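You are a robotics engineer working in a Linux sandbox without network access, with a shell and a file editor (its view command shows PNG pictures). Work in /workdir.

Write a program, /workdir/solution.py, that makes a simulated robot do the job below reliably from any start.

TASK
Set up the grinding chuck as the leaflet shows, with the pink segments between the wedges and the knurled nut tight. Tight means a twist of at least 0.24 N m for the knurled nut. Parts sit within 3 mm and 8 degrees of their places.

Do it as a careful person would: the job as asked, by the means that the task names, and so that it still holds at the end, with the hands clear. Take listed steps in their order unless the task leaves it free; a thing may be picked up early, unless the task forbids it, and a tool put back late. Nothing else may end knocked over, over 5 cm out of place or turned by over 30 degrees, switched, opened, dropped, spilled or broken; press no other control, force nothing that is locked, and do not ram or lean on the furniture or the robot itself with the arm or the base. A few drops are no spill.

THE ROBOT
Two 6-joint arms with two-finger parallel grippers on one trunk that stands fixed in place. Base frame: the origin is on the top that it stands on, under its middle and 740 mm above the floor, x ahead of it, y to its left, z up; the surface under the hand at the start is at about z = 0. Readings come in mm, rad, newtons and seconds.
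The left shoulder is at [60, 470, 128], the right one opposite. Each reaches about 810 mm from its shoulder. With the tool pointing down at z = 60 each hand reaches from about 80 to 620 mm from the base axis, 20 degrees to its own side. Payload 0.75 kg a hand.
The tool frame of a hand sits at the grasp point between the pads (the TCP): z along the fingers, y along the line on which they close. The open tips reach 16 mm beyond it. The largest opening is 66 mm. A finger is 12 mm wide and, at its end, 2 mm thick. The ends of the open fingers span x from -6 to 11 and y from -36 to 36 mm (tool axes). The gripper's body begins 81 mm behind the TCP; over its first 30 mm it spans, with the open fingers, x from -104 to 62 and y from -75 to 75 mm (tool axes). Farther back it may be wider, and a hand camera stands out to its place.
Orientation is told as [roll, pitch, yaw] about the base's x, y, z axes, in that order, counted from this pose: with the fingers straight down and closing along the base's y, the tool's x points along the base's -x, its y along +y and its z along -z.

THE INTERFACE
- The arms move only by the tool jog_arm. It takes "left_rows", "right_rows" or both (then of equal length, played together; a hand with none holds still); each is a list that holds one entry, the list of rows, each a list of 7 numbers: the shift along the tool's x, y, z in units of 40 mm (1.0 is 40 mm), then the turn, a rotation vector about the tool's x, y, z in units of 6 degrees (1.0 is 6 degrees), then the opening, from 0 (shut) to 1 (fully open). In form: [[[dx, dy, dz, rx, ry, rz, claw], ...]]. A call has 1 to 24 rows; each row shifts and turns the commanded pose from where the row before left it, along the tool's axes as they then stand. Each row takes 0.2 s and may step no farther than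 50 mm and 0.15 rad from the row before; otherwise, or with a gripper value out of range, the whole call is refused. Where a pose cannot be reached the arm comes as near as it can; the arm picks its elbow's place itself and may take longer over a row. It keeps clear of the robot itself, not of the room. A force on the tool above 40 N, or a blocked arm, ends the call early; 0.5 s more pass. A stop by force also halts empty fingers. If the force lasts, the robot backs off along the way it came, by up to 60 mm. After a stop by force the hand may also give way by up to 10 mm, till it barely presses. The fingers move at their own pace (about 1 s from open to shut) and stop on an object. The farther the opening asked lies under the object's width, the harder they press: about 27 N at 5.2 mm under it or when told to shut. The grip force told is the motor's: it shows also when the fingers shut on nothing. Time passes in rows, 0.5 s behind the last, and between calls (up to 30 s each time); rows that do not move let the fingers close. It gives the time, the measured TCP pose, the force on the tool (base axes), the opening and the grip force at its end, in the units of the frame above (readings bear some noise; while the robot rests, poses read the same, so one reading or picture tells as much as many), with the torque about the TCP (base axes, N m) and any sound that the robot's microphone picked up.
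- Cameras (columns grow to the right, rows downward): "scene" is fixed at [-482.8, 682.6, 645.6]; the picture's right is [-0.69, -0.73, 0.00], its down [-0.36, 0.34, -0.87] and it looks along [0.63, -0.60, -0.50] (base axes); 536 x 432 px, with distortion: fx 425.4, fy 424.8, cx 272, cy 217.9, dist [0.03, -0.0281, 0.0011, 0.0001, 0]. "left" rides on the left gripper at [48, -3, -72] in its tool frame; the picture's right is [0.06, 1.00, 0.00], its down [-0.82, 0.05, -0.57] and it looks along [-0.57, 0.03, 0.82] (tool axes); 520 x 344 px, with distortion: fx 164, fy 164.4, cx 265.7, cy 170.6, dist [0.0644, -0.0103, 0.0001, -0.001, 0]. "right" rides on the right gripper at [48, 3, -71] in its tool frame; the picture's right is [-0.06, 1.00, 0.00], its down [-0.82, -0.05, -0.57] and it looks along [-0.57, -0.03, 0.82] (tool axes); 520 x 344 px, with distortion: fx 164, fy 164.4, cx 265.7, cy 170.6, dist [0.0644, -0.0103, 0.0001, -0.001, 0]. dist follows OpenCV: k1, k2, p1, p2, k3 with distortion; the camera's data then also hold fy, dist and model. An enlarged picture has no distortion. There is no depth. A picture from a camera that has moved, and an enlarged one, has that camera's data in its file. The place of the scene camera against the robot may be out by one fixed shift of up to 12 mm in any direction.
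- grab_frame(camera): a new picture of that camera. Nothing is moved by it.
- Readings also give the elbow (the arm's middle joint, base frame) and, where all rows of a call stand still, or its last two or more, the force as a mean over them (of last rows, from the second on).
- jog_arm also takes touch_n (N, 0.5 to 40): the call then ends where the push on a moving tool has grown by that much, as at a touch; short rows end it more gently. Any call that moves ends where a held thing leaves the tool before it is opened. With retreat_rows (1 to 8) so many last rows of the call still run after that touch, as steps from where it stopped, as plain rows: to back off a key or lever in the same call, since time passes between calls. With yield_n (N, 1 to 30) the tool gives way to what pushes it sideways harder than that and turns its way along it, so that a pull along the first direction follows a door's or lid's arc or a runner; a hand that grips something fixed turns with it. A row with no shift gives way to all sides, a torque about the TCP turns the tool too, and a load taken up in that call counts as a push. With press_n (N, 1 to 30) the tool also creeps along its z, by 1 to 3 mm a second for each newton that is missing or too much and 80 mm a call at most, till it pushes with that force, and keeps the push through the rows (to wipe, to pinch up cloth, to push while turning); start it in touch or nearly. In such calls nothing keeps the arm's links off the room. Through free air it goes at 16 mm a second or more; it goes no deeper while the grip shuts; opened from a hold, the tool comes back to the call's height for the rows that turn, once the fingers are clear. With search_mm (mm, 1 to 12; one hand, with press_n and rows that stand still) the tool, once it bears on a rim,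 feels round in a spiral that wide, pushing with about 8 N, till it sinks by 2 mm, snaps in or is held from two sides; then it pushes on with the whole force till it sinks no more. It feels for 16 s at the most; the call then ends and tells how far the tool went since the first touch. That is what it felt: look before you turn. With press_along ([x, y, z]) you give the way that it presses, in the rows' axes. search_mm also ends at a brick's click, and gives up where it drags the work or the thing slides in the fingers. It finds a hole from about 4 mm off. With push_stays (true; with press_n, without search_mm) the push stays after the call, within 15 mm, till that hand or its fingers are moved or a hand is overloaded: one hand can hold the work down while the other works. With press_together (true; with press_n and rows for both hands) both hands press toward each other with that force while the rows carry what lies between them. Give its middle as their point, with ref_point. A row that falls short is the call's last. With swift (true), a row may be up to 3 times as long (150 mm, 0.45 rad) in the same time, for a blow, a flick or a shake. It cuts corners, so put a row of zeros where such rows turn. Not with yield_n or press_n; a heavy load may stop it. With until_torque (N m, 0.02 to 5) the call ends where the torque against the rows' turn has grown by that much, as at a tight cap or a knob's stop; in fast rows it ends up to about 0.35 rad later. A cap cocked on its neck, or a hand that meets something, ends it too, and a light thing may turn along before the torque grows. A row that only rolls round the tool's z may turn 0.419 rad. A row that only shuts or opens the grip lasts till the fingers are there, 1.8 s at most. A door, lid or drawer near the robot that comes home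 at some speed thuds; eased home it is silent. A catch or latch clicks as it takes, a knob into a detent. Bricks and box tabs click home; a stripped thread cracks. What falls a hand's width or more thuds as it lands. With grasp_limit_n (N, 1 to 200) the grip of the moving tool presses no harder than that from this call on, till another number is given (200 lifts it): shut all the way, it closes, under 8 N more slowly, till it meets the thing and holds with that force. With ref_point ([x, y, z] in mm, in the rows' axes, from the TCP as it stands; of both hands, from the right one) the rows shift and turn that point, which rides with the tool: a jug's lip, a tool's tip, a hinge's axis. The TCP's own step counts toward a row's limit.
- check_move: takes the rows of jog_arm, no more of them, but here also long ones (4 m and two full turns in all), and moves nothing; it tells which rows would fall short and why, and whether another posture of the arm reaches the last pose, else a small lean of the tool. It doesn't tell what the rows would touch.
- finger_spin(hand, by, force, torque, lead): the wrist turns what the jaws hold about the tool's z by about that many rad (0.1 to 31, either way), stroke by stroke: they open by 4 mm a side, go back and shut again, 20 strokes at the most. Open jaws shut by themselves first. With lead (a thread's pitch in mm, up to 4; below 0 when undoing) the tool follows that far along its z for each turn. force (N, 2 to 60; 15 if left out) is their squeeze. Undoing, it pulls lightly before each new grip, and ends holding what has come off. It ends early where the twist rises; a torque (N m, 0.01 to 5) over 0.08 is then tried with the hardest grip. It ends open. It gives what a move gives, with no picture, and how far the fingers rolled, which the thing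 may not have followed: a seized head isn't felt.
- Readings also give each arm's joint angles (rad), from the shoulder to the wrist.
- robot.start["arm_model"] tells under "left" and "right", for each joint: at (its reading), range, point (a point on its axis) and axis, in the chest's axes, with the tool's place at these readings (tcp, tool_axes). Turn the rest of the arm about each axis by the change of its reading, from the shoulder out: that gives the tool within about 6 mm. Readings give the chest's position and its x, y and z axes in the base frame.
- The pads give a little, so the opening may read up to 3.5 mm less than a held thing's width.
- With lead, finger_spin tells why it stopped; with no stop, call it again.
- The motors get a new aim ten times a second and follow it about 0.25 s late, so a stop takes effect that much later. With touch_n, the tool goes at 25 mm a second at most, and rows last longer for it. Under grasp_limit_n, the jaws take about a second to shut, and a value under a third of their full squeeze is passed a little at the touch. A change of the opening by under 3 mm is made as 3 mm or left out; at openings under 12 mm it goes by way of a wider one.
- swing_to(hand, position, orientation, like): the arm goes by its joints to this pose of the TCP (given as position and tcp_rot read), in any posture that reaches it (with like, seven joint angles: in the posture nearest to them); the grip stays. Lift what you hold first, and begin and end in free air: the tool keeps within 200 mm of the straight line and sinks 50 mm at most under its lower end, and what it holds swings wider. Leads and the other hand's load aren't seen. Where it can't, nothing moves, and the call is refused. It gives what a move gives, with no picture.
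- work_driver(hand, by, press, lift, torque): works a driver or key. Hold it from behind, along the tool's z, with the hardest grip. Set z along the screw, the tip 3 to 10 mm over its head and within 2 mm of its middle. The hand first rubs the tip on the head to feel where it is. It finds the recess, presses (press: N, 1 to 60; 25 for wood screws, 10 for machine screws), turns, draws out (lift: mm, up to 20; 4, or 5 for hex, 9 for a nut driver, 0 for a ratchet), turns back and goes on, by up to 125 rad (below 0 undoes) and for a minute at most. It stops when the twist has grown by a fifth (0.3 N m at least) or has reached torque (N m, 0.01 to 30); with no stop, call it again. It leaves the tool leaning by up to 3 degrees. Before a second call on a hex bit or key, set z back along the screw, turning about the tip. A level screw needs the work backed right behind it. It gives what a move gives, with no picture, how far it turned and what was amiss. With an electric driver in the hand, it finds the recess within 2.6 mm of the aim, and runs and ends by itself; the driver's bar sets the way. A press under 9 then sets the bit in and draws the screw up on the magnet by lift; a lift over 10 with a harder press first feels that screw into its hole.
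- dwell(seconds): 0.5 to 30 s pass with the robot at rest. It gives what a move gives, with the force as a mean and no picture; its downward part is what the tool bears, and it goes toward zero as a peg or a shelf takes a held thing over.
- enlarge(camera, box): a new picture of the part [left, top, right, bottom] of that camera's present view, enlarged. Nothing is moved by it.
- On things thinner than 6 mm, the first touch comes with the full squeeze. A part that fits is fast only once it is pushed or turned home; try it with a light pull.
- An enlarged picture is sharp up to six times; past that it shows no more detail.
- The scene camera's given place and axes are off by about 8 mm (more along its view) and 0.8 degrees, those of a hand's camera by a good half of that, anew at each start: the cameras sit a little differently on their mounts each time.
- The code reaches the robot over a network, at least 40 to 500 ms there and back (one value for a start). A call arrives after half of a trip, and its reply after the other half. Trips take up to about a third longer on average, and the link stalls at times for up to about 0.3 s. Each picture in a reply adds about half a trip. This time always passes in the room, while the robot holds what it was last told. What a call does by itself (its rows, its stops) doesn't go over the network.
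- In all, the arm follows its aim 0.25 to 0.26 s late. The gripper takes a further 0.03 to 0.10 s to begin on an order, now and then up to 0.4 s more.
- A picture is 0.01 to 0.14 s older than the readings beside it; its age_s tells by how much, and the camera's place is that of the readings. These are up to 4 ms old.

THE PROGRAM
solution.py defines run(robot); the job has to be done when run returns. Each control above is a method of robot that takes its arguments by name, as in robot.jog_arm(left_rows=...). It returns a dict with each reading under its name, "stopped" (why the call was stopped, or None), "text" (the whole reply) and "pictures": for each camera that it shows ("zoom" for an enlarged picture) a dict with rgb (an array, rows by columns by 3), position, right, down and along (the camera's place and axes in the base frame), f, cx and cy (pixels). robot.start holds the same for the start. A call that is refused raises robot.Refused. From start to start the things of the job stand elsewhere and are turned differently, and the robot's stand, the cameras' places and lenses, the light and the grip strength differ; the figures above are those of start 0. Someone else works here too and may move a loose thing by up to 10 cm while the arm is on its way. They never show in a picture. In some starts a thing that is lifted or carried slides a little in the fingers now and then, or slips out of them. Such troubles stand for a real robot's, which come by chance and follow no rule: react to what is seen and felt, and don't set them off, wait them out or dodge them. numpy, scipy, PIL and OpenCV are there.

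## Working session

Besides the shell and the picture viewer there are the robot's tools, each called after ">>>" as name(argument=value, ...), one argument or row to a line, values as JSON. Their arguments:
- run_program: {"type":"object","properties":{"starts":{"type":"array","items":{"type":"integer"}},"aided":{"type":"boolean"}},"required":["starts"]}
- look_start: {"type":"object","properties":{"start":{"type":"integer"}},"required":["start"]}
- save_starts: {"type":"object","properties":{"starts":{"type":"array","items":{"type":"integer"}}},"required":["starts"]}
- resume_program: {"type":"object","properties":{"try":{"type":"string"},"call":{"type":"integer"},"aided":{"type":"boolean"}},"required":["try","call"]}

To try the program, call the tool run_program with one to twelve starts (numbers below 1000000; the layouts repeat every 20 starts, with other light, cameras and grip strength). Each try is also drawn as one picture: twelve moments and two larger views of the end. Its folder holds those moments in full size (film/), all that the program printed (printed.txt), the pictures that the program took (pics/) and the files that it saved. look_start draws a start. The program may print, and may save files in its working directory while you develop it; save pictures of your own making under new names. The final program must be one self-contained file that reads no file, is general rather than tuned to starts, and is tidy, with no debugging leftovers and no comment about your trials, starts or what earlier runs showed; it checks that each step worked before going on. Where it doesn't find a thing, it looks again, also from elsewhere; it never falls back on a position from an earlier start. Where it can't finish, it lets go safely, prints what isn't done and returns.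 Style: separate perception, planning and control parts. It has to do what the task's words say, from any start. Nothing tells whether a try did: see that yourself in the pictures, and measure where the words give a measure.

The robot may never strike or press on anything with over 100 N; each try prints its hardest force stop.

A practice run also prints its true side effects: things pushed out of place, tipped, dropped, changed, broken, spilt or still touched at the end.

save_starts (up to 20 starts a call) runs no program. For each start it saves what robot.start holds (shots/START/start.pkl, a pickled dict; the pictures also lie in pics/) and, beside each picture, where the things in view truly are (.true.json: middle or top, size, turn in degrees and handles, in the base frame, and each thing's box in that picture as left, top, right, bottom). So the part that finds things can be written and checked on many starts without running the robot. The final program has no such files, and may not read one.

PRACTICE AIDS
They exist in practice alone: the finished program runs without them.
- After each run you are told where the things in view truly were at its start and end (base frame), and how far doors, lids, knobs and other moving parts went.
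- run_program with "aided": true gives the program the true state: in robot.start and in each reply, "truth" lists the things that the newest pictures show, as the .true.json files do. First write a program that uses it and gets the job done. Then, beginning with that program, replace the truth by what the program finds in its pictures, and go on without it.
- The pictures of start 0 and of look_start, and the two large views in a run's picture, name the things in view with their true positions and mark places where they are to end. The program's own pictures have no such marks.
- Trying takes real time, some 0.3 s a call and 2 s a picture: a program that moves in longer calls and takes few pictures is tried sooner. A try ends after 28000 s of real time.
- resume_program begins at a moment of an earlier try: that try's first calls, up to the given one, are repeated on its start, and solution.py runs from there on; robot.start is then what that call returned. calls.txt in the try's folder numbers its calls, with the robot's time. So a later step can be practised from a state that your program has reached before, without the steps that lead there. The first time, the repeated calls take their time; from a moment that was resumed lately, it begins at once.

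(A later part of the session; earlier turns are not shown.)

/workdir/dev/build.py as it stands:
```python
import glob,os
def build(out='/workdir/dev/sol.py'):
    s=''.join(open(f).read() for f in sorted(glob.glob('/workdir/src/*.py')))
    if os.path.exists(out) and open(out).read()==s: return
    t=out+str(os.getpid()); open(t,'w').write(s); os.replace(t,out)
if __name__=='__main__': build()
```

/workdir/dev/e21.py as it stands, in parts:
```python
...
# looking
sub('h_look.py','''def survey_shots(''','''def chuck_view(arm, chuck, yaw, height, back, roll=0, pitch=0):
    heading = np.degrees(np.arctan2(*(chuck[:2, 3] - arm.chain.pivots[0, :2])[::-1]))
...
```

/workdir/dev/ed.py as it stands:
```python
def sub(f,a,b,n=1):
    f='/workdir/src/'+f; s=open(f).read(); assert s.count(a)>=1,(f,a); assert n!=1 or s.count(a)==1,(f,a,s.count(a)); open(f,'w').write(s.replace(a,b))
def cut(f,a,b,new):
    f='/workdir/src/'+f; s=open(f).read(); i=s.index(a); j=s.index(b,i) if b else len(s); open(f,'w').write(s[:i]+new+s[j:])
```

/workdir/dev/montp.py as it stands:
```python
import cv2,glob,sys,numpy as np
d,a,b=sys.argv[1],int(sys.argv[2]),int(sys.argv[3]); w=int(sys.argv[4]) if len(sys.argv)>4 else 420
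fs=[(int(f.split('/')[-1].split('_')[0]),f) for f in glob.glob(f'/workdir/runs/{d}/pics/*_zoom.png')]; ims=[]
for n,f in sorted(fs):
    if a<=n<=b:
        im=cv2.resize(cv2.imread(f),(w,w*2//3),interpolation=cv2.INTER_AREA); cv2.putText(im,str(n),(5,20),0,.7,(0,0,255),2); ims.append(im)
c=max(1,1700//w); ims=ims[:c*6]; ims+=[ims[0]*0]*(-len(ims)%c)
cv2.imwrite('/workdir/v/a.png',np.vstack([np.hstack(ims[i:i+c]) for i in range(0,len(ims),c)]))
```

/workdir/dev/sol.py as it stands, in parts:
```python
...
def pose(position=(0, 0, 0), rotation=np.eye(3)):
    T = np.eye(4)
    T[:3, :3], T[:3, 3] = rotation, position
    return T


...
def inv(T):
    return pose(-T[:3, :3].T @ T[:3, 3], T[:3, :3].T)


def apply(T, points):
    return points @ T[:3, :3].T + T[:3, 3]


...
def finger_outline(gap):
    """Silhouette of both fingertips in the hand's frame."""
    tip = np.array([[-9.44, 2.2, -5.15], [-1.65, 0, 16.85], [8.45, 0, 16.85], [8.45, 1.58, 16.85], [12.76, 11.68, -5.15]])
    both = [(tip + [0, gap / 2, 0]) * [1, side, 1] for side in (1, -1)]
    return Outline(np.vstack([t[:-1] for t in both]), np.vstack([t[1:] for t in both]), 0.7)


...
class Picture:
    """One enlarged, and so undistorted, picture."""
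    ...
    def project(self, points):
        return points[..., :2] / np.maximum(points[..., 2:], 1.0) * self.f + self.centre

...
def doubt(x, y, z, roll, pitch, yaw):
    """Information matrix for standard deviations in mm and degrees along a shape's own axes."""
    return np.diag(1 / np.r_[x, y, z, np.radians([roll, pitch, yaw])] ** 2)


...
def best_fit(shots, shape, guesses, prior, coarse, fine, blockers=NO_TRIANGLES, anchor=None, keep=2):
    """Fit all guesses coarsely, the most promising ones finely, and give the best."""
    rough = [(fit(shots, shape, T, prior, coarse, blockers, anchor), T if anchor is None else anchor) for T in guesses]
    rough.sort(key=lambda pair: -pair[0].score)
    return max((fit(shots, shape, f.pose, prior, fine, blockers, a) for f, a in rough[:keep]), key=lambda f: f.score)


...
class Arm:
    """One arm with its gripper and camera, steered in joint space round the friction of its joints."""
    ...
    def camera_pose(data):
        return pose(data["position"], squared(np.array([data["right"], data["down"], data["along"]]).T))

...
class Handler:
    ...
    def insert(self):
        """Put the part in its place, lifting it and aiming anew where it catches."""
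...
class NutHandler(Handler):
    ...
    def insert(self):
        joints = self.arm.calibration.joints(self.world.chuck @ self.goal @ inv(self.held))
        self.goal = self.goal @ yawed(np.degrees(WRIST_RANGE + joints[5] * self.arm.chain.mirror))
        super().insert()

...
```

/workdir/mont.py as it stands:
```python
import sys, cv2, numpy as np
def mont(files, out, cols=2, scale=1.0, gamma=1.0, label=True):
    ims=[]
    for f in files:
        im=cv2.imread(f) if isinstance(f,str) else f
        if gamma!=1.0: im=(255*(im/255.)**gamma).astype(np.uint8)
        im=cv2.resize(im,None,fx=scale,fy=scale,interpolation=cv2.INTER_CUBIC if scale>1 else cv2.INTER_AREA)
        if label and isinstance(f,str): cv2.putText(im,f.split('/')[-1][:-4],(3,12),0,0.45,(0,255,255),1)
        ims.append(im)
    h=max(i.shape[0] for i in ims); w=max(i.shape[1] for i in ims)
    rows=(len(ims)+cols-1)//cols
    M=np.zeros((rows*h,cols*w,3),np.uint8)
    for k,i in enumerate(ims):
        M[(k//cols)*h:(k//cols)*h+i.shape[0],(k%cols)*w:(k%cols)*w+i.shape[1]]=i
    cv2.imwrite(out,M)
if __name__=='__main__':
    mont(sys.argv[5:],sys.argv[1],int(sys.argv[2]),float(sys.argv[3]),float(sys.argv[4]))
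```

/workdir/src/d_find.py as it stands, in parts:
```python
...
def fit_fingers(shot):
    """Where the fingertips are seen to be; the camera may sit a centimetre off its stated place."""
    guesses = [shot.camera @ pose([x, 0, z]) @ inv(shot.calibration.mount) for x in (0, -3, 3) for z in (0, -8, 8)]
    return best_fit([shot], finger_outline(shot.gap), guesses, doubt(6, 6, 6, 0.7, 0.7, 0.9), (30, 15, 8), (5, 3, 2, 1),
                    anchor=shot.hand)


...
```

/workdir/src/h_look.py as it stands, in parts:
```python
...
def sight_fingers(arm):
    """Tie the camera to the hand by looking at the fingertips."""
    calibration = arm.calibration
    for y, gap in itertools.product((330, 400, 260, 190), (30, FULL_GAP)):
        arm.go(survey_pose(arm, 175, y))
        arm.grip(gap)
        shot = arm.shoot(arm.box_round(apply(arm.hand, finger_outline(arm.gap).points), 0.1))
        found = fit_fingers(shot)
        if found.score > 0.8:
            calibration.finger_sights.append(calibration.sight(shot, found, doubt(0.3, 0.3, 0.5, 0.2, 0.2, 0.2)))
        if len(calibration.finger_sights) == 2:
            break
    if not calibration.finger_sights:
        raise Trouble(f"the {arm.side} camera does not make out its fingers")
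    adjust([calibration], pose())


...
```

```bash
cd /workdir; python3 - <<'E'
import sys; sys.path.insert(0,'dev')
from ed import *
sub('d_find.py',"""    guesses = [shot.camera @ pose([x, 0, z]) @ inv(shot.calibration.mount) for x in (0, -3, 3) for z in (0, -8, 8)]
    return best_fit([shot], finger_outline(shot.gap), guesses, doubt(6, 6, 6, 0.7, 0.7, 0.9), (30, 15, 8), (5, 3, 2, 1),
                    anchor=shot.hand)""","""    shifts = itertools.product(range(-12, 13, 4), range(-8, 9, 4), range(-16, 17, 8))
    guesses = [shot.camera @ pose(shift) @ inv(shot.calibration.mount) for shift in shifts]
    return best_fit([shot], finger_outline(shot.gap), guesses, doubt(6, 6, 6, 0.7, 0.7, 0.9), (30, 15, 8), (5, 3, 2, 1),
                    anchor=shot.hand, keep=4)""")
sub('d_find.py',"the camera may sit a centimetre off its stated place","the camera may sit well over a centimetre off its stated place")
sub('h_look.py',"finger_outline(arm.gap).points), 0.1))","finger_outline(arm.gap).points), 0.15))")
E
python3 dev/build.py; grep -n -A14 "== star" runs/044_start2063/trace.txt | head -30 | cut -c1-200; python3 dev/montp.py 042_start2063 649 720 340
cat > solution.py <<'E'
import cv2
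def run(robot):
    print(robot.start['text'])
    for c,b in (('scene',[200,60,470,280]),('left',[0,0,519,343])):
        robot.enlarge(camera=c,box=b)
E
```

```text
167:530 == star clamp left seat 0 tilt 0 0 width 30 from [309.4 346.9   8.2] up 1.0 t 654
168-535  part 0.66 [ 0.3  0.6 -0.4 -0.2  0.  -0.1]
169-538 TROUBLE in see_part : the star clamp is not where it was score 0.08
170-538  recover 43.8 False
171-541  search ['star clamp']
172-570  take_in - + cla(298,442)
173-570  examine clamp [298.  442.    8.3] lean 0 low 0.0 flat True
174-576   -> clamp [298.1 442.3   8.2] lean 0 low 0.0 flat True 0.66 TRUTH [298.0, 440.0, 8.0] 0
175:576 == star clamp left seat 0 tilt 0 0 width 30 from [298.1 442.3   8.2] up 1.0 t 731
176-581  part 0.67 [-0.1  0.4 -0.5 -0.3 -0.   0. ]
177-584  part 0.63 [-0.2 -0.3 -0.4  0.2  0.2 -0. ]
178-590  held 0.55 [ 0.4 -0.6  0.6 -0.2 -0.1 -0.1] 29.4
179-594  held 0.55 [ 0.4 -0.5  0.6 -0.4 -0.2 -0.1] 29.4
180-594  aim [ 1.3  1.3 49.5 -0.8 -0.2  0.2] chuck 0.49 [ 0.2  0.3 -1.   0.7 -0.2  0. ]
181-602  held 0.54 [ 0.4 -0.5  0.6 -0.3 -0.3 -0.1] 29.4
182-602  aim [-0.2  0.1 50.9  0.4  0.2  0. ] chuck 0.44 [ 0.1  0.3 -1.   0.3 -0.2 -0.1]
183-612  lower -0.1 [3.3, -13.0, 12.2]
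184-614  held 0.58 [ 0.1 -0.2  1.8 -0.8 -0.6 -0.1] 29.4
185-614  aim [-0.4  0.4  1.4 -0.6 -0.7 -0.2] chuck 0.38 [ 0.   0.7 -1.3  0.9  0.   0.2]
186-619  seat clamp 0 True 0.56 364 [ 0.3  0.7  1.2 -0.5  0.5 -0.1]
187-619 == thick washer right seat 0 tilt 12 12 width 24 from [ -9.9 -86.5   4. ] up 1.0 t 785
188-626  part 0.75 [-0.2 -0.8 -0.5 -0.1  0.2 -0.3]
189-629  part 0.76 [ 0.9 -0.1 -0.3  0.  -0.1 -0.2]
```

View /workdir/v/a.png

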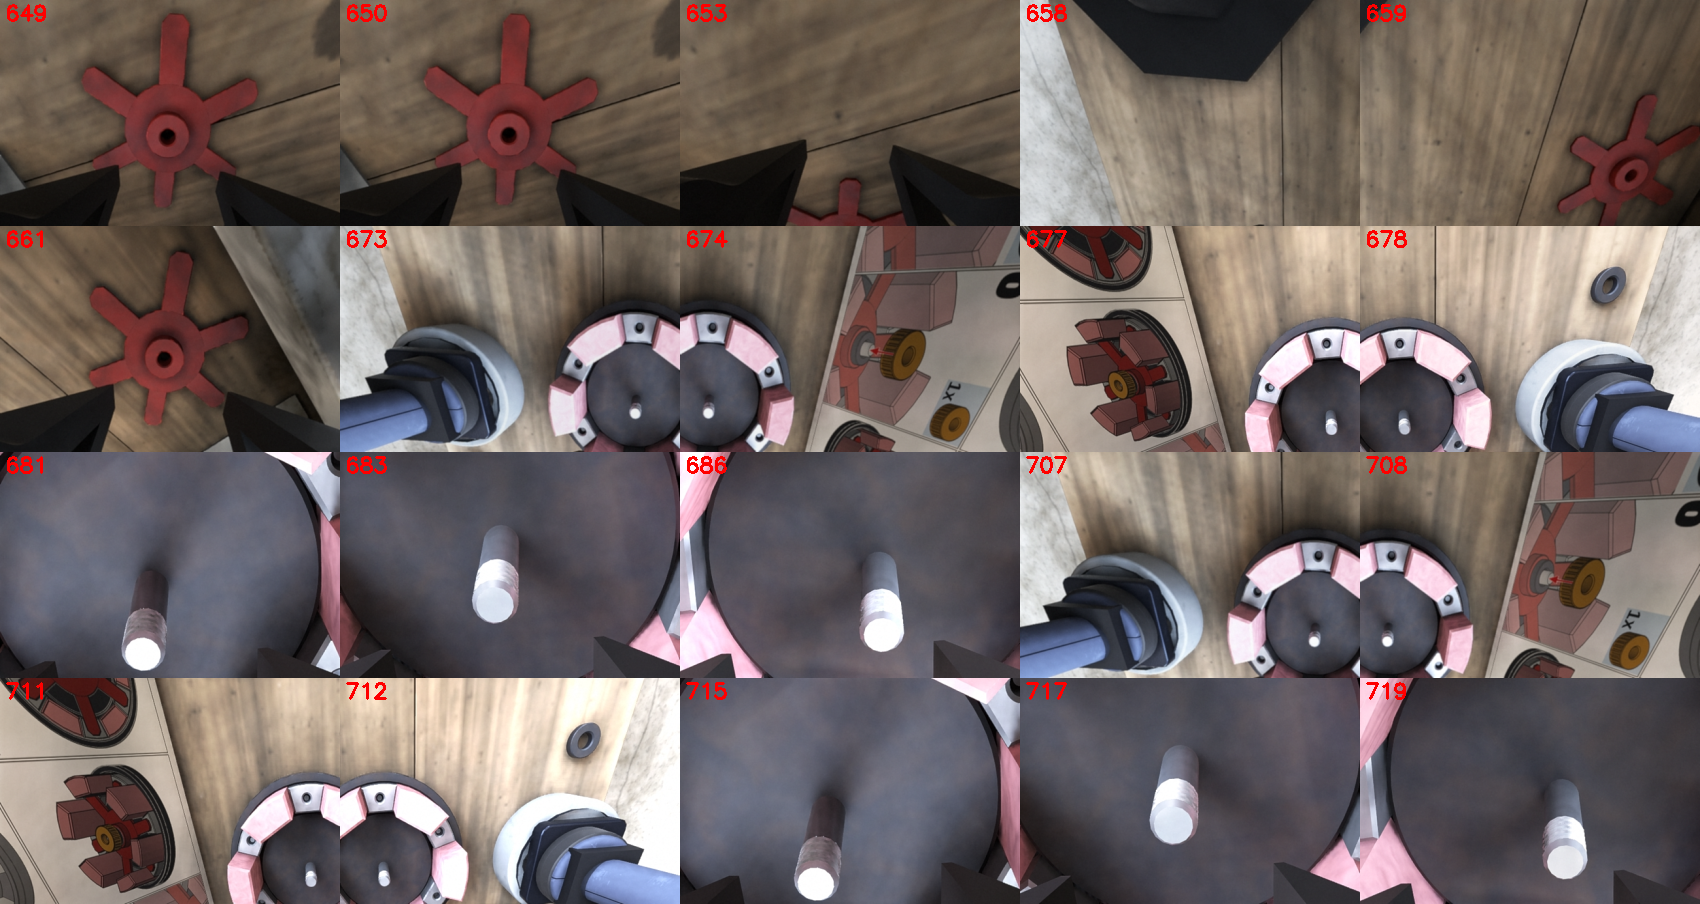

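>>> resume_program(
  try="042_start2063",
  call=614,
)

```text
start 2063: the program ran to its end; ended at 754 s after 2 calls; force stops 1, the hardest at 40 N; side effects: none; picture: runs/045_start2063/film.png
truly, at the start (base frame, mm): steel wedge middle [55.0, -144.0, 11.0], turned -160.0 degrees; grinding segment middle [170.0, 174.0, 32.0], turned 32.0 degrees; steel wedge middle [75.0, -236.0, 11.0], turned 115.0 degrees; grinding segment middle [9.0, 208.0, 32.0], turned 23.0 degrees; steel wedge middle [21.0, -283.0, 11.0], turned 5.0 degrees; grinding segment middle [134.0, 349.0, 32.0], turned -32.0 degrees; steel wedge middle [139.0, -169.0, 11.0], turned 35.0 degrees; grinding segment middle [18.0, 104.0, 32.0], turned -41.0 degrees; steel wedge middle [198.0, -276.0, 11.0], turned -1.0 degrees; grinding segment middle [104.0, 181.0, 32.0], turned -8.0 degrees; steel wedge middle [200.0, -325.0, 11.0], turned 2.0 degrees; grinding segment middle [-11.0, 282.0, 32.0], turned -20.0 degrees; star clamp middle [309.0, 345.0, 8.0], turned 99.0 degrees; thick washer middle [-12.0, -88.0, 4.0], turned 11.0 degrees; knurled nut middle [222.0, -189.0, 8.0], turned -87.0 degrees
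truly, at the end (base frame, mm): steel wedge middle [113.0, -30.0, 25.0], turned -150.0 degrees; grinding segment middle [135.0, 51.0, 46.0], turned 120.0 degrees; steel wedge middle [113.0, 29.0, 25.0], turned 150.0 degrees; grinding segment middle [194.0, 50.0, 46.0], turned 60.0 degrees; steel wedge middle [165.0, -60.0, 25.0], turned -90.0 degrees; grinding segment middle [225.0, -1.0, 46.0], turned 0.0 degrees; steel wedge middle [217.0, 29.0, 25.0], turned 30.0 degrees; grinding segment middle [105.0, -1.0, 46.0], turned 180.0 degrees; steel wedge middle [217.0, -30.0, 25.0], turned -29.0 degrees; grinding segment middle [195.0, -52.0, 46.0], turned -60.0 degrees; steel wedge middle [165.0, 59.0, 25.0], turned 90.0 degrees; grinding segment middle [135.0, -53.0, 46.0], turned -120.0 degrees; star clamp middle [403.0, 313.0, 8.0], turned 99.0 degrees; thick washer middle [-12.0, -88.0, 4.0], turned 11.0 degrees; knurled nut middle [222.0, -189.0, 8.0], turned -87.0 degrees; leaflet middle [372.0, 2.0, 133.0], turned -90.0 degrees
time_s: 753.9
left_position: [391.4, 313.5, 167.4]
left_tcp_rot: [-0.024, -0.02, -0.465]
left_contact_force: [-6.4, 2.7, -5.4]
left_mean force: [-6.9, 2.22, -5.9]
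left_moment: [-0.01, -0.33, 0.05]
left_finger_gap: 43.8
left_grasp_force: 0.1
left_joint angles: [0.428, 0.03, 0.0, 1.738, 0.026, 1.356, -0.042]
left_elbow: [122.0, 442.0, 425.9]
right_position: [202.3, -378.5, 252.1]
right_tcp_rot: [-0.01, 0.054, 1.609]
right_contact_force: [0.0, 0.5, 0.1]
right_mean force: [0.11, -0.19, -0.05]
right_moment: [0.0, -0.01, 0.01]
right_finger_gap: 30.1
right_grasp_force: 0.1
right_joint angles: [0.632, -0.613, 0.0, 2.037, -0.052, 1.738, -0.988]
right_elbow: [-39.9, -543.0, 408.1]
right joints allow a turn about the tool's z of: [4.014, -1.92]
chest position: [0.0, -0.1, 128.0]
chest axes: [[1.0, 0.0, 0.0], [0.0, 1.0, 0.0], [0.0, 0.0, 1.0]]
stops so far: 1, the hardest at 40 N
```

```bash
cd /workdir; ls runs/045_start2063/pics runs/045_start2063/film; python3 dev/montp.py 045_start2063 0 9999 800
```

```text
runs/045_start2063/film:
00_0s.png
01_25s.png
02_67s.png
03_91s.png
04_142s.png
05_178s.png
06_245s.png
07_302s.png
08_422s.png
09_521s.png
10_681s.png
11_754s.png

runs/045_start2063/pics:
666_zoom.json
666_zoom.png
667_zoom.json
667_zoom.png
```

View /workdir/v/a.png

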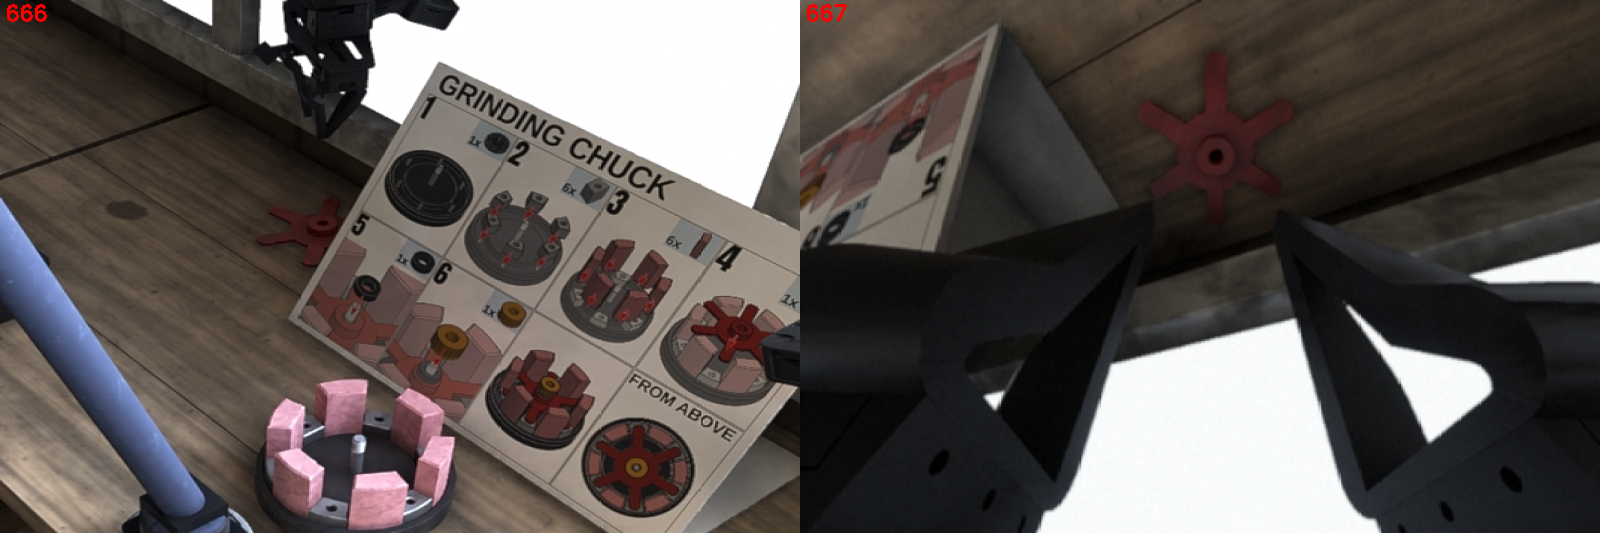

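>>> resume_program(
  try="042_start2063",
  call=612,
)

```text
start 2063: the program ran to its end; ended at 752 s after 2 calls; force stops 0; side effects: none; picture: runs/046_start2063/film.png
truly, at the start (base frame, mm): steel wedge middle [55.0, -144.0, 11.0], turned -160.0 degrees; grinding segment middle [170.0, 174.0, 32.0], turned 32.0 degrees; steel wedge middle [75.0, -236.0, 11.0], turned 115.0 degrees; grinding segment middle [9.0, 208.0, 32.0], turned 23.0 degrees; steel wedge middle [21.0, -283.0, 11.0], turned 5.0 degrees; grinding segment middle [134.0, 349.0, 32.0], turned -32.0 degrees; steel wedge middle [139.0, -169.0, 11.0], turned 35.0 degrees; grinding segment middle [18.0, 104.0, 32.0], turned -41.0 degrees; steel wedge middle [198.0, -276.0, 11.0], turned -1.0 degrees; grinding segment middle [104.0, 181.0, 32.0], turned -8.0 degrees; steel wedge middle [200.0, -325.0, 11.0], turned 2.0 degrees; grinding segment middle [-11.0, 282.0, 32.0], turned -20.0 degrees; star clamp middle [309.0, 345.0, 8.0], turned 99.0 degrees; thick washer middle [-12.0, -88.0, 4.0], turned 11.0 degrees; knurled nut middle [222.0, -189.0, 8.0], turned -87.0 degrees
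truly, at the end (base frame, mm): steel wedge middle [113.0, -30.0, 25.0], turned -150.0 degrees; grinding segment middle [135.0, 51.0, 46.0], turned 120.0 degrees; steel wedge middle [113.0, 29.0, 25.0], turned 150.0 degrees; grinding segment middle [194.0, 50.0, 46.0], turned 60.0 degrees; steel wedge middle [165.0, -60.0, 25.0], turned -90.0 degrees; grinding segment middle [225.0, -1.0, 46.0], turned 0.0 degrees; steel wedge middle [217.0, 29.0, 25.0], turned 30.0 degrees; grinding segment middle [105.0, -1.0, 46.0], turned 180.0 degrees; steel wedge middle [217.0, -30.0, 25.0], turned -29.0 degrees; grinding segment middle [195.0, -52.0, 46.0], turned -60.0 degrees; steel wedge middle [165.0, 59.0, 25.0], turned 90.0 degrees; grinding segment middle [135.0, -53.0, 46.0], turned -120.0 degrees; star clamp middle [403.0, 313.0, 8.0], turned 99.0 degrees; thick washer middle [-12.0, -88.0, 4.0], turned 11.0 degrees; knurled nut middle [222.0, -189.0, 8.0], turned -87.0 degrees; leaflet middle [372.0, 2.0, 133.0], turned -90.0 degrees
time_s: 751.8
left_position: [392.2, 313.3, 177.1]
left_tcp_rot: [-0.026, -0.023, -0.47]
left_contact_force: [-8.3, -1.1, 15.0]
left_moment: [-0.39, -2.72, -0.24]
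left_finger_gap: 43.8
left_grasp_force: 0.2
left_joint angles: [0.426, 0.026, 0.0, 1.712, 0.028, 1.384, -0.049]
left_elbow: [121.1, 442.2, 425.9]
right_position: [202.3, -378.5, 251.9]
right_tcp_rot: [-0.011, 0.054, 1.609]
right_contact_force: [0.6, 0.0, 0.1]
right_moment: [0.0, 0.03, 0.0]
right_finger_gap: 30.1
right_grasp_force: 0.0
right_joint angles: [0.632, -0.613, 0.0, 2.037, -0.052, 1.738, -0.988]
right_elbow: [-40.1, -543.0, 408.0]
left joints allow a turn about the tool's z of: [2.967, -2.967]
chest position: [0.0, -0.1, 128.0]
chest axes: [[1.0, 0.0, 0.0002], [0.0, 1.0, 0.0001], [-0.0002, -0.0001, 1.0]]
```

```bash
cd /workdir/dev; cat > wl.py <<'E'
from load import *
import json
ims=[]
for n in (666,667):
    d=json.load(open(f'/workdir/runs/045_start2063/pics/{n}_zoom.json')); im=cv2.imread(f'/workdir/runs/045_start2063/pics/{n}_zoom.png'); d['rgb']=im[...,::-1].copy()
    P=Picture(d); C=Arm.camera_pose(d); im=(255*(im/255.)**.6).astype(np.uint8); im=cv2.resize(im,None,fx=1.6,fy=1.6)
    px=lambda p:tuple(np.round((P.project(apply(inv(C),np.array(p,float)))+.5)*1.6).astype(int).tolist())
    for x,z,c in ((460,0,(0,255,0)),(480,0,(0,255,255)),(500,0,(0,0,255)),(520,0,(255,0,0)),(490,50,(255,0,255)),(490,100,(255,255,0))):
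        for y in range(150,700,12): cv2.circle(im,px([x,y,z]),1,c,-1)
    cv2.circle(im,px([403,313,16]),3,(255,255,255),-1)
    for y in (212,-208): cv2.circle(im,px([275.5,y,0]),3,(255,255,255),-1); cv2.circle(im,px([468.5,y,0]),3,(255,255,255),-1); cv2.circle(im,px([409.5,y,265]),3,(255,255,255),-1)
    ims.append(cv2.resize(im,(850,567)))
cv2.imwrite('/workdir/v/a.png',np.hstack(ims))
E
python3 wl.py
```

```text
(no output)
```

View /workdir/v/a.png

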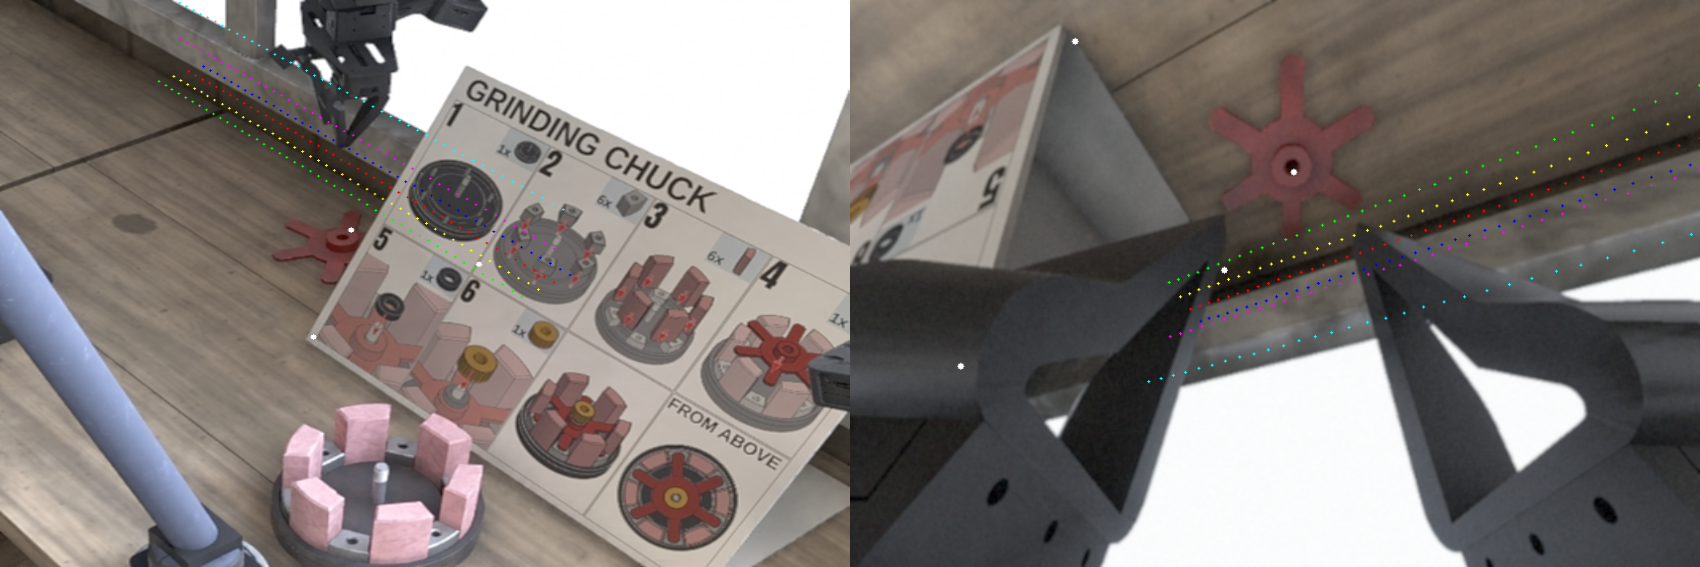

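```bash
cd /workdir; cat > solution.py <<'E'
def run(robot):
    print(robot.start['text'])
    robot.enlarge(camera='scene',box=[130,60,470,330])
E
```

```text
(no output)
```

>>> resume_program(
  try="042_start2063",
  call=641,
)

```text
start 2063: the program ran to its end; ended at 823 s after 1 calls; force stops 0; side effects: none; picture: runs/047_start2063/film.png
truly, at the start (base frame, mm): steel wedge middle [55.0, -144.0, 11.0], turned -160.0 degrees; grinding segment middle [170.0, 174.0, 32.0], turned 32.0 degrees; steel wedge middle [75.0, -236.0, 11.0], turned 115.0 degrees; grinding segment middle [9.0, 208.0, 32.0], turned 23.0 degrees; steel wedge middle [21.0, -283.0, 11.0], turned 5.0 degrees; grinding segment middle [134.0, 349.0, 32.0], turned -32.0 degrees; steel wedge middle [139.0, -169.0, 11.0], turned 35.0 degrees; grinding segment middle [18.0, 104.0, 32.0], turned -41.0 degrees; steel wedge middle [198.0, -276.0, 11.0], turned -1.0 degrees; grinding segment middle [104.0, 181.0, 32.0], turned -8.0 degrees; steel wedge middle [200.0, -325.0, 11.0], turned 2.0 degrees; grinding segment middle [-11.0, 282.0, 32.0], turned -20.0 degrees; star clamp middle [309.0, 345.0, 8.0], turned 99.0 degrees; thick washer middle [-12.0, -88.0, 4.0], turned 11.0 degrees; knurled nut middle [222.0, -189.0, 8.0], turned -87.0 degrees
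truly, at the end (base frame, mm): steel wedge middle [113.0, -30.0, 25.0], turned -150.0 degrees; steel wedge middle [113.0, 29.0, 25.0], turned 150.0 degrees; grinding segment middle [194.0, 50.0, 46.0], turned 60.0 degrees; steel wedge middle [165.0, -60.0, 25.0], turned -90.0 degrees; grinding segment middle [225.0, -1.0, 46.0], turned 0.0 degrees; steel wedge middle [217.0, 29.0, 25.0], turned 30.0 degrees; grinding segment middle [105.0, -1.0, 46.0], turned 180.0 degrees; steel wedge middle [217.0, -30.0, 25.0], turned -29.0 degrees; grinding segment middle [195.0, -52.0, 46.0], turned -60.0 degrees; grinding segment middle [135.0, -53.0, 46.0], turned -120.0 degrees; star clamp middle [403.0, 313.0, 8.0], turned 99.0 degrees; thick washer middle [-12.0, -88.0, 4.0], turned 11.0 degrees; knurled nut middle [222.0, -189.0, 8.0], turned -87.0 degrees; chuck body middle [165.0, 0.0, 34.0], turned -90.0 degrees; leaflet middle [372.0, 2.0, 133.0], turned -90.0 degrees
time_s: 822.4
left_position: [196.2, 366.7, 251.7]
left_tcp_rot: [-0.007, -0.025, -1.601]
left_contact_force: [1.3, -0.5, 0.6]
left_mean force: [1.18, -1.17, 0.35]
left_moment: [0.06, 0.02, 0.05]
left_finger_gap: 43.8
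left_grasp_force: 0.1
left_joint angles: [0.621, -0.625, 0.0, 2.044, 0.024, 1.716, -0.976]
left_elbow: [-43.0, 544.0, 405.9]
right_position: [-1.5, -97.5, 174.8]
right_tcp_rot: [-0.052, 0.024, 1.73]
right_contact_force: [-3.1, 13.4, 1.5]
right_mean force: [-3.07, 13.0, 1.45]
right_moment: [-0.11, -0.11, -0.02]
right_finger_gap: 30.1
right_grasp_force: 0.1
right_joint angles: [1.761, 0.091, 0.0, 1.639, -0.051, 1.44, 0.037]
right_elbow: [44.1, -385.0, 421.1]
right joints allow a turn about the tool's z of: [2.967, 0.0]
chest position: [0.0, -0.1, 128.0]
chest axes: [[1.0, 0.0, 0.0], [0.0, 1.0, 0.0], [0.0, 0.0, 1.0]]
stops so far: 1, the hardest at 40 N
```

```bash
cd /workdir; wc -l src/*.py; cat src/h_look.py
```

```text
    97 src/a_geometry.py
   209 src/b_models.py
   186 src/c_fit.py
   249 src/d_find.py
   121 src/e_kin.py
   381 src/f_plan.py
   225 src/g_arm.py
   209 src/h_look.py
   420 src/i_hand.py
  2097 total


# ---------------------------------------------------------------------- control: looking around

SURVEY_TILES = ([90, 0, 285, 130], [245, 0, 440, 130])
CHUCK_TILE = [130, 0, 390, 173]
SURVEY_PLACES = ([(175, y) for y in (330, 230, 130, 30)],
                 [(x, y) for x, ys in ((250, (0, 90, 180, 270, 380)), (110, (280, 190, 100))) for y in ys])
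# Yaw from the arm's heading, height, distance back from the axis, roll and pitch.
CHUCK_VIEWS = ((0, 170, 30, 0, 0), (-50, 115, 30, 8, 0), (-100, 150, 20, 0, 10), (-150, 115, 30, -8, 0),
               (-20, 115, 30, 0, -10), (50, 150, 30, 8, 0), (100, 115, 20, 0, 10), (150, 130, 30, -8, 0))


def survey_pose(arm, x, y):
    return hand_down([x, arm.sign * y, 250], -arm.sign * 90)


def parked_pose(arm):
    return survey_pose(arm, 200, 370)


def view_of(arm, T, yaw, height, back, roll=0, pitch=0):
    heading = np.degrees(np.arctan2(*(T[:2, 3] - arm.chain.pivots[0, :2])[::-1]))
    return hand_down([*T[:2, 3], height], heading + yaw) @ pose([-back, 0, 0], turn(np.radians([roll, pitch, 0])))


def survey_shots(arm, places, park=False):
    shots = []
    for place in places:
        arm.go(survey_pose(arm, *place))
        shots.append(arm.shoot(*SURVEY_TILES))
    if park:
        arm.go(parked_pose(arm))
    return shots


def sight_fingers(arm):
    """Tie the camera to the hand by looking at the fingertips."""
    calibration = arm.calibration
    for y, gap in itertools.product((330, 400, 260, 190), (30, FULL_GAP)):
        arm.go(survey_pose(arm, 175, y))
        arm.grip(gap)
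        shot = arm.shoot(arm.box_round(apply(arm.hand, finger_outline(arm.gap).points), 0.15))
        found = fit_fingers(shot)
        if found.score > 0.8:
            calibration.finger_sights.append(calibration.sight(shot, found, doubt(0.3, 0.3, 0.5, 0.2, 0.2, 0.2)))
        if len(calibration.finger_sights) == 2:
            break
    if not calibration.finger_sights:
        raise Trouble(f"the {arm.side} camera does not make out its fingers")
    adjust([calibration], pose())


def sight_chuck(arm, chuck):
    """Calibrate an arm by looking at the chuck from many sides; gives the chuck's pose as this arm sees it."""
    calibration, shots = arm.calibration, []
    for yaw, height, *others in CHUCK_VIEWS:
        views = [view_of(arm, chuck, yaw, z, *others) for z in (height, 115)]
        for view in [T for T in views if arm.reaches(T)][:1]:
            arm.go(view)
            shot = arm.shoot(CHUCK_TILE)
            found = fit_chuck_roughly(shot, chuck)
            if found.score > 0.5:
                shots.append(shot)
                calibration.chuck_sights.append(calibration.sight(shot, found, doubt(0.4, 0.4, 0.4, 0.15, 0.15, 30)))
                chuck = adjust([calibration], chuck)
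    if len(shots) < 5:
        raise Trouble(f"the {arm.side} camera does not make out the chuck")
    for shot in shots:
        shot.update()
    turned = turn_to_pins(shots[::2], chuck)
    chuck = turned @ yawed(60 * round(yaw_of(inv(turned) @ chuck) / 60))
    calibration.chuck_sights = [calibration.sight(shot, fit([shot], CHUCK, chuck, doubt(3, 3, 3, 1, 1, 2), (6, 3, 2, 1.5)),
                                                  doubt(0.25, 0.25, 0.25, 0.07, 0.07, 0.1)) for shot in shots]
    return chuck


class Lookout:
    """Keeps the world up to date with the hands' cameras."""

    def __init__(self, arms, world):
        self.arms, self.world, self.wood = arms, world, {}

    def prepare(self):
        """Calibrate both arms and find everything on the table."""
        for arm in self.arms:
            arm.line(hand_down([200, arm.sign * 380, 250], 0), 30)
            arm.go(parked_pose(arm))
            arm.resync()
        chuck, shots = None, []
        for count, arm in enumerate(self.arms, 1):
            sight_fingers(arm)
            own = survey_shots(arm, SURVEY_PLACES[0])
            self.wood[arm.calibration] = wood_colour(own)
            chuck = sight_chuck(arm, self.seek("chuck", find_chuck, own, [arm]) if chuck is None else chuck)
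            chuck = adjust([a.calibration for a in self.arms[:count]], chuck)
            arm.go(parked_pose(arm))
            shots += own
        for shot in shots:
            shot.update()
        self.world.furnish(chuck, self.seek("leaflet", lambda views: find_leaflet(views, self.wood), shots, self.arms))
        for shot in shots:
            self.take_in(shot)

    @staticmethod
    def seek(name, find, shots, arms):
        """Find the chuck or the leaflet in these shots, or else in new ones from other places."""
        found = find(shots)
        if found is None:
            found = find([shot for arm in arms for shot in survey_shots(arm, SURVEY_PLACES[1], park=True)])
        if found is None:
            raise Trouble(f"the {name} is not to be seen")
        return found

    def travel(self, arm, goal, load=None):
        """Take a hand to a pose, round everything that is known, after parking the other one."""
        for other in self.arms:
            if other is not arm and apart(other.hand, parked_pose(other)) > 40:
                other.follow(plan_route(self.world, other, parked_pose(other)))
        arm.follow(plan_route(self.world, arm, goal, load))

    def search(self, near):
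        """Look for missing parts from more and more places, beginning near a pose."""
        for places in SURVEY_PLACES:
            views = [(arm, survey_pose(arm, *place)) for arm in self.arms for place in places]
            for arm, view in sorted(views, key=lambda entry: apart(entry[1], near)):
                if self.world.missing() and arm.reaches(view):
                    self.travel(arm, view)
                    for part in self.take_in(arm.shoot(*SURVEY_TILES), self.world.missing()):
                        self.examine(arm, part)

    def examine(self, arm, part):
        """Look at a part from three sides, since it may have fallen in any way."""
        world, shots = self.world, []
        for view in filter(arm.reaches, (view_of(arm, pose(part.middle), yaw, 130, -10) for yaw in (-110, 0, 110))):
            with contextlib.suppress(Blocked):
                self.travel(arm, view)
                shots.append(arm.shoot(arm.box_round(apply(part.pose, part.kind.solid.corners), 0.1)))
        if len(shots) > 1:
            world.forget(part)
            found = fit_any_way(shots, part.kind, part.pose, world.faces_near(part.pose))
            if found.score > 0.5 and not world.in_chuck(apply(found.pose, part.kind.solid.corners)):
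                world.parts.append(Part(part.kind, found.pose))

    def see_chuck(self, shot, blockers):
        """The chuck's pose as an arm has to take it in its present posture."""
        prior = doubt(1.5, 1.5, 1.5, 0.3, 0.3, 0.5)
        return self.follow_chuck(fit([shot], self.world.assembly(), self.world.chuck, prior, (10, 5, 3, 2), blockers))

    def follow_chuck(self, found):
        world = self.world
        if found.score < 0.28:
            raise Trouble("the chuck is not where it was")
        if apart(found.pose, world.chuck) > 2 or abs(yaw_of(inv(world.chuck) @ found.pose)) > 1.2:
            world.furnish(yawed(yaw_of(found.pose), [*found.pose[:2, 3], 0]), world.leaflet)
        return found.pose

    def check_seat(self, shot, chuck, kind, seat):
        """Note whether a part sits in a seat, stands askew there or is not there at all; tells whether it sits."""
        world, goal = self.world, chuck @ kind.seats[seat]
        noted = next((p for p in world.seated(kind) if p.seat == seat), None)
        blockers = apply(chuck, world.assembly(noted).triangles)
        if len(visible_points(shot, kind.solid, goal, blockers)) < 60:
            return noted is not None
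        others = [raised(goal, z) for z in np.arange(4, kind.entry + 4, 4)]
        others += [goal @ pose([0, 0, a / 6]) @ pitched(a) for a in (8, 16, 24, 32) if kind is SEGMENT]
        found = refit(shot, kind.solid, goal, table_doubt(goal, 3, 4 if kind is NUT else 2, 1.5, 4), blockers, others, 0.55)
        error, top = inv(goal) @ found.pose, UP * kind.height
        shift, eye = apply(error, top) - top, apply(inv(goal), shot.camera[:3, 3]) - top
        # No part lies below its seat: a little below, it was taken to be too far away; far below, it is something else.
        there = found.score > (0.38 if kind in (SEGMENT, STAR) else 0.5) and shift[2] > -4
        shift -= eye / eye[2] * min(shift[2], 0)
        shift[2] -= min(shift[2], kind.entry if kind is NUT else 2)
        sits = there and np.linalg.norm(shift) < 2.8 and angle_between(error, pose()) < 7
        world.forget(noted)
        world.parts = [p for p in world.parts if p.seat is not None or p.kind is not kind or apart(p.pose, goal) > 15]
        if there:
            world.parts.append(Part(kind, world.chuck @ kind.seats[seat] @ (pose() if sits else error), seat if sits else None))
        return sits

    def inspect(self, arm, also=()):
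        """From above, follow the chuck wherever it was pushed, and check its segments and these other (kind, seat) pairs."""
        world = self.world
        views = [(a, view_of(a, world.chuck, 0, height, 30)) for height in (170, 130) for a in (arm, *self.arms)]
        arm, view = max(views, key=lambda entry: entry[0].reaches(entry[1]))
        self.travel(arm, view)
        shot, shifts = arm.shoot(CHUCK_TILE), np.arange(-24, 25, 12)
        others = [world.chuck @ yawed(a, [x, y, 0]) for x in shifts for y in shifts for a in (0, -10, 10)]
        chuck = self.follow_chuck(refit(shot, world.assembly(), world.chuck, doubt(6, 6, 1.5, 0.3, 0.3, 4), NO_TRIANGLES, others, 0.42))
        for kind, seat in [(SEGMENT, p.seat) for p in world.seated(SEGMENT)] + list(also):
            self.check_seat(shot, chuck, kind, seat)

    def take_in(self, shot, strays=()):
        """Check the loose parts that a shot should show, drop those that it doesn't, and add what is new in it; gives that."""
        world, doubtful = self.world, []
        for part in world.loose():
            blockers = world.faces_near(part.pose, part)
            if in_plain_view(shot, part.kind.solid, part.pose, blockers):
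                score = fit_loose_part([shot], part.kind, [part.pose], blockers).score
                if score < 0.5:
                    world.parts.remove(part)
                    doubtful += [part] * bool(score > 0.27)
        found = find_parts(shot, self.wood[shot.calibration], world.known_faces(), apply(world.chuck, CHUCK.triangles), strays)
        new = [Part(kind, result.pose) for kind, result in found]
        for part in new + doubtful:
            same = [p for p in doubtful if p.kind is part.kind and p.matches(part.pose)]
            if all(np.linalg.norm((part.middle - p.middle)[:2 if p.seat is None else 3]) > 17 for p in world.parts):
                world.parts.append(same[0] if same else part)
        return [part for part in new if part in world.parts]
```

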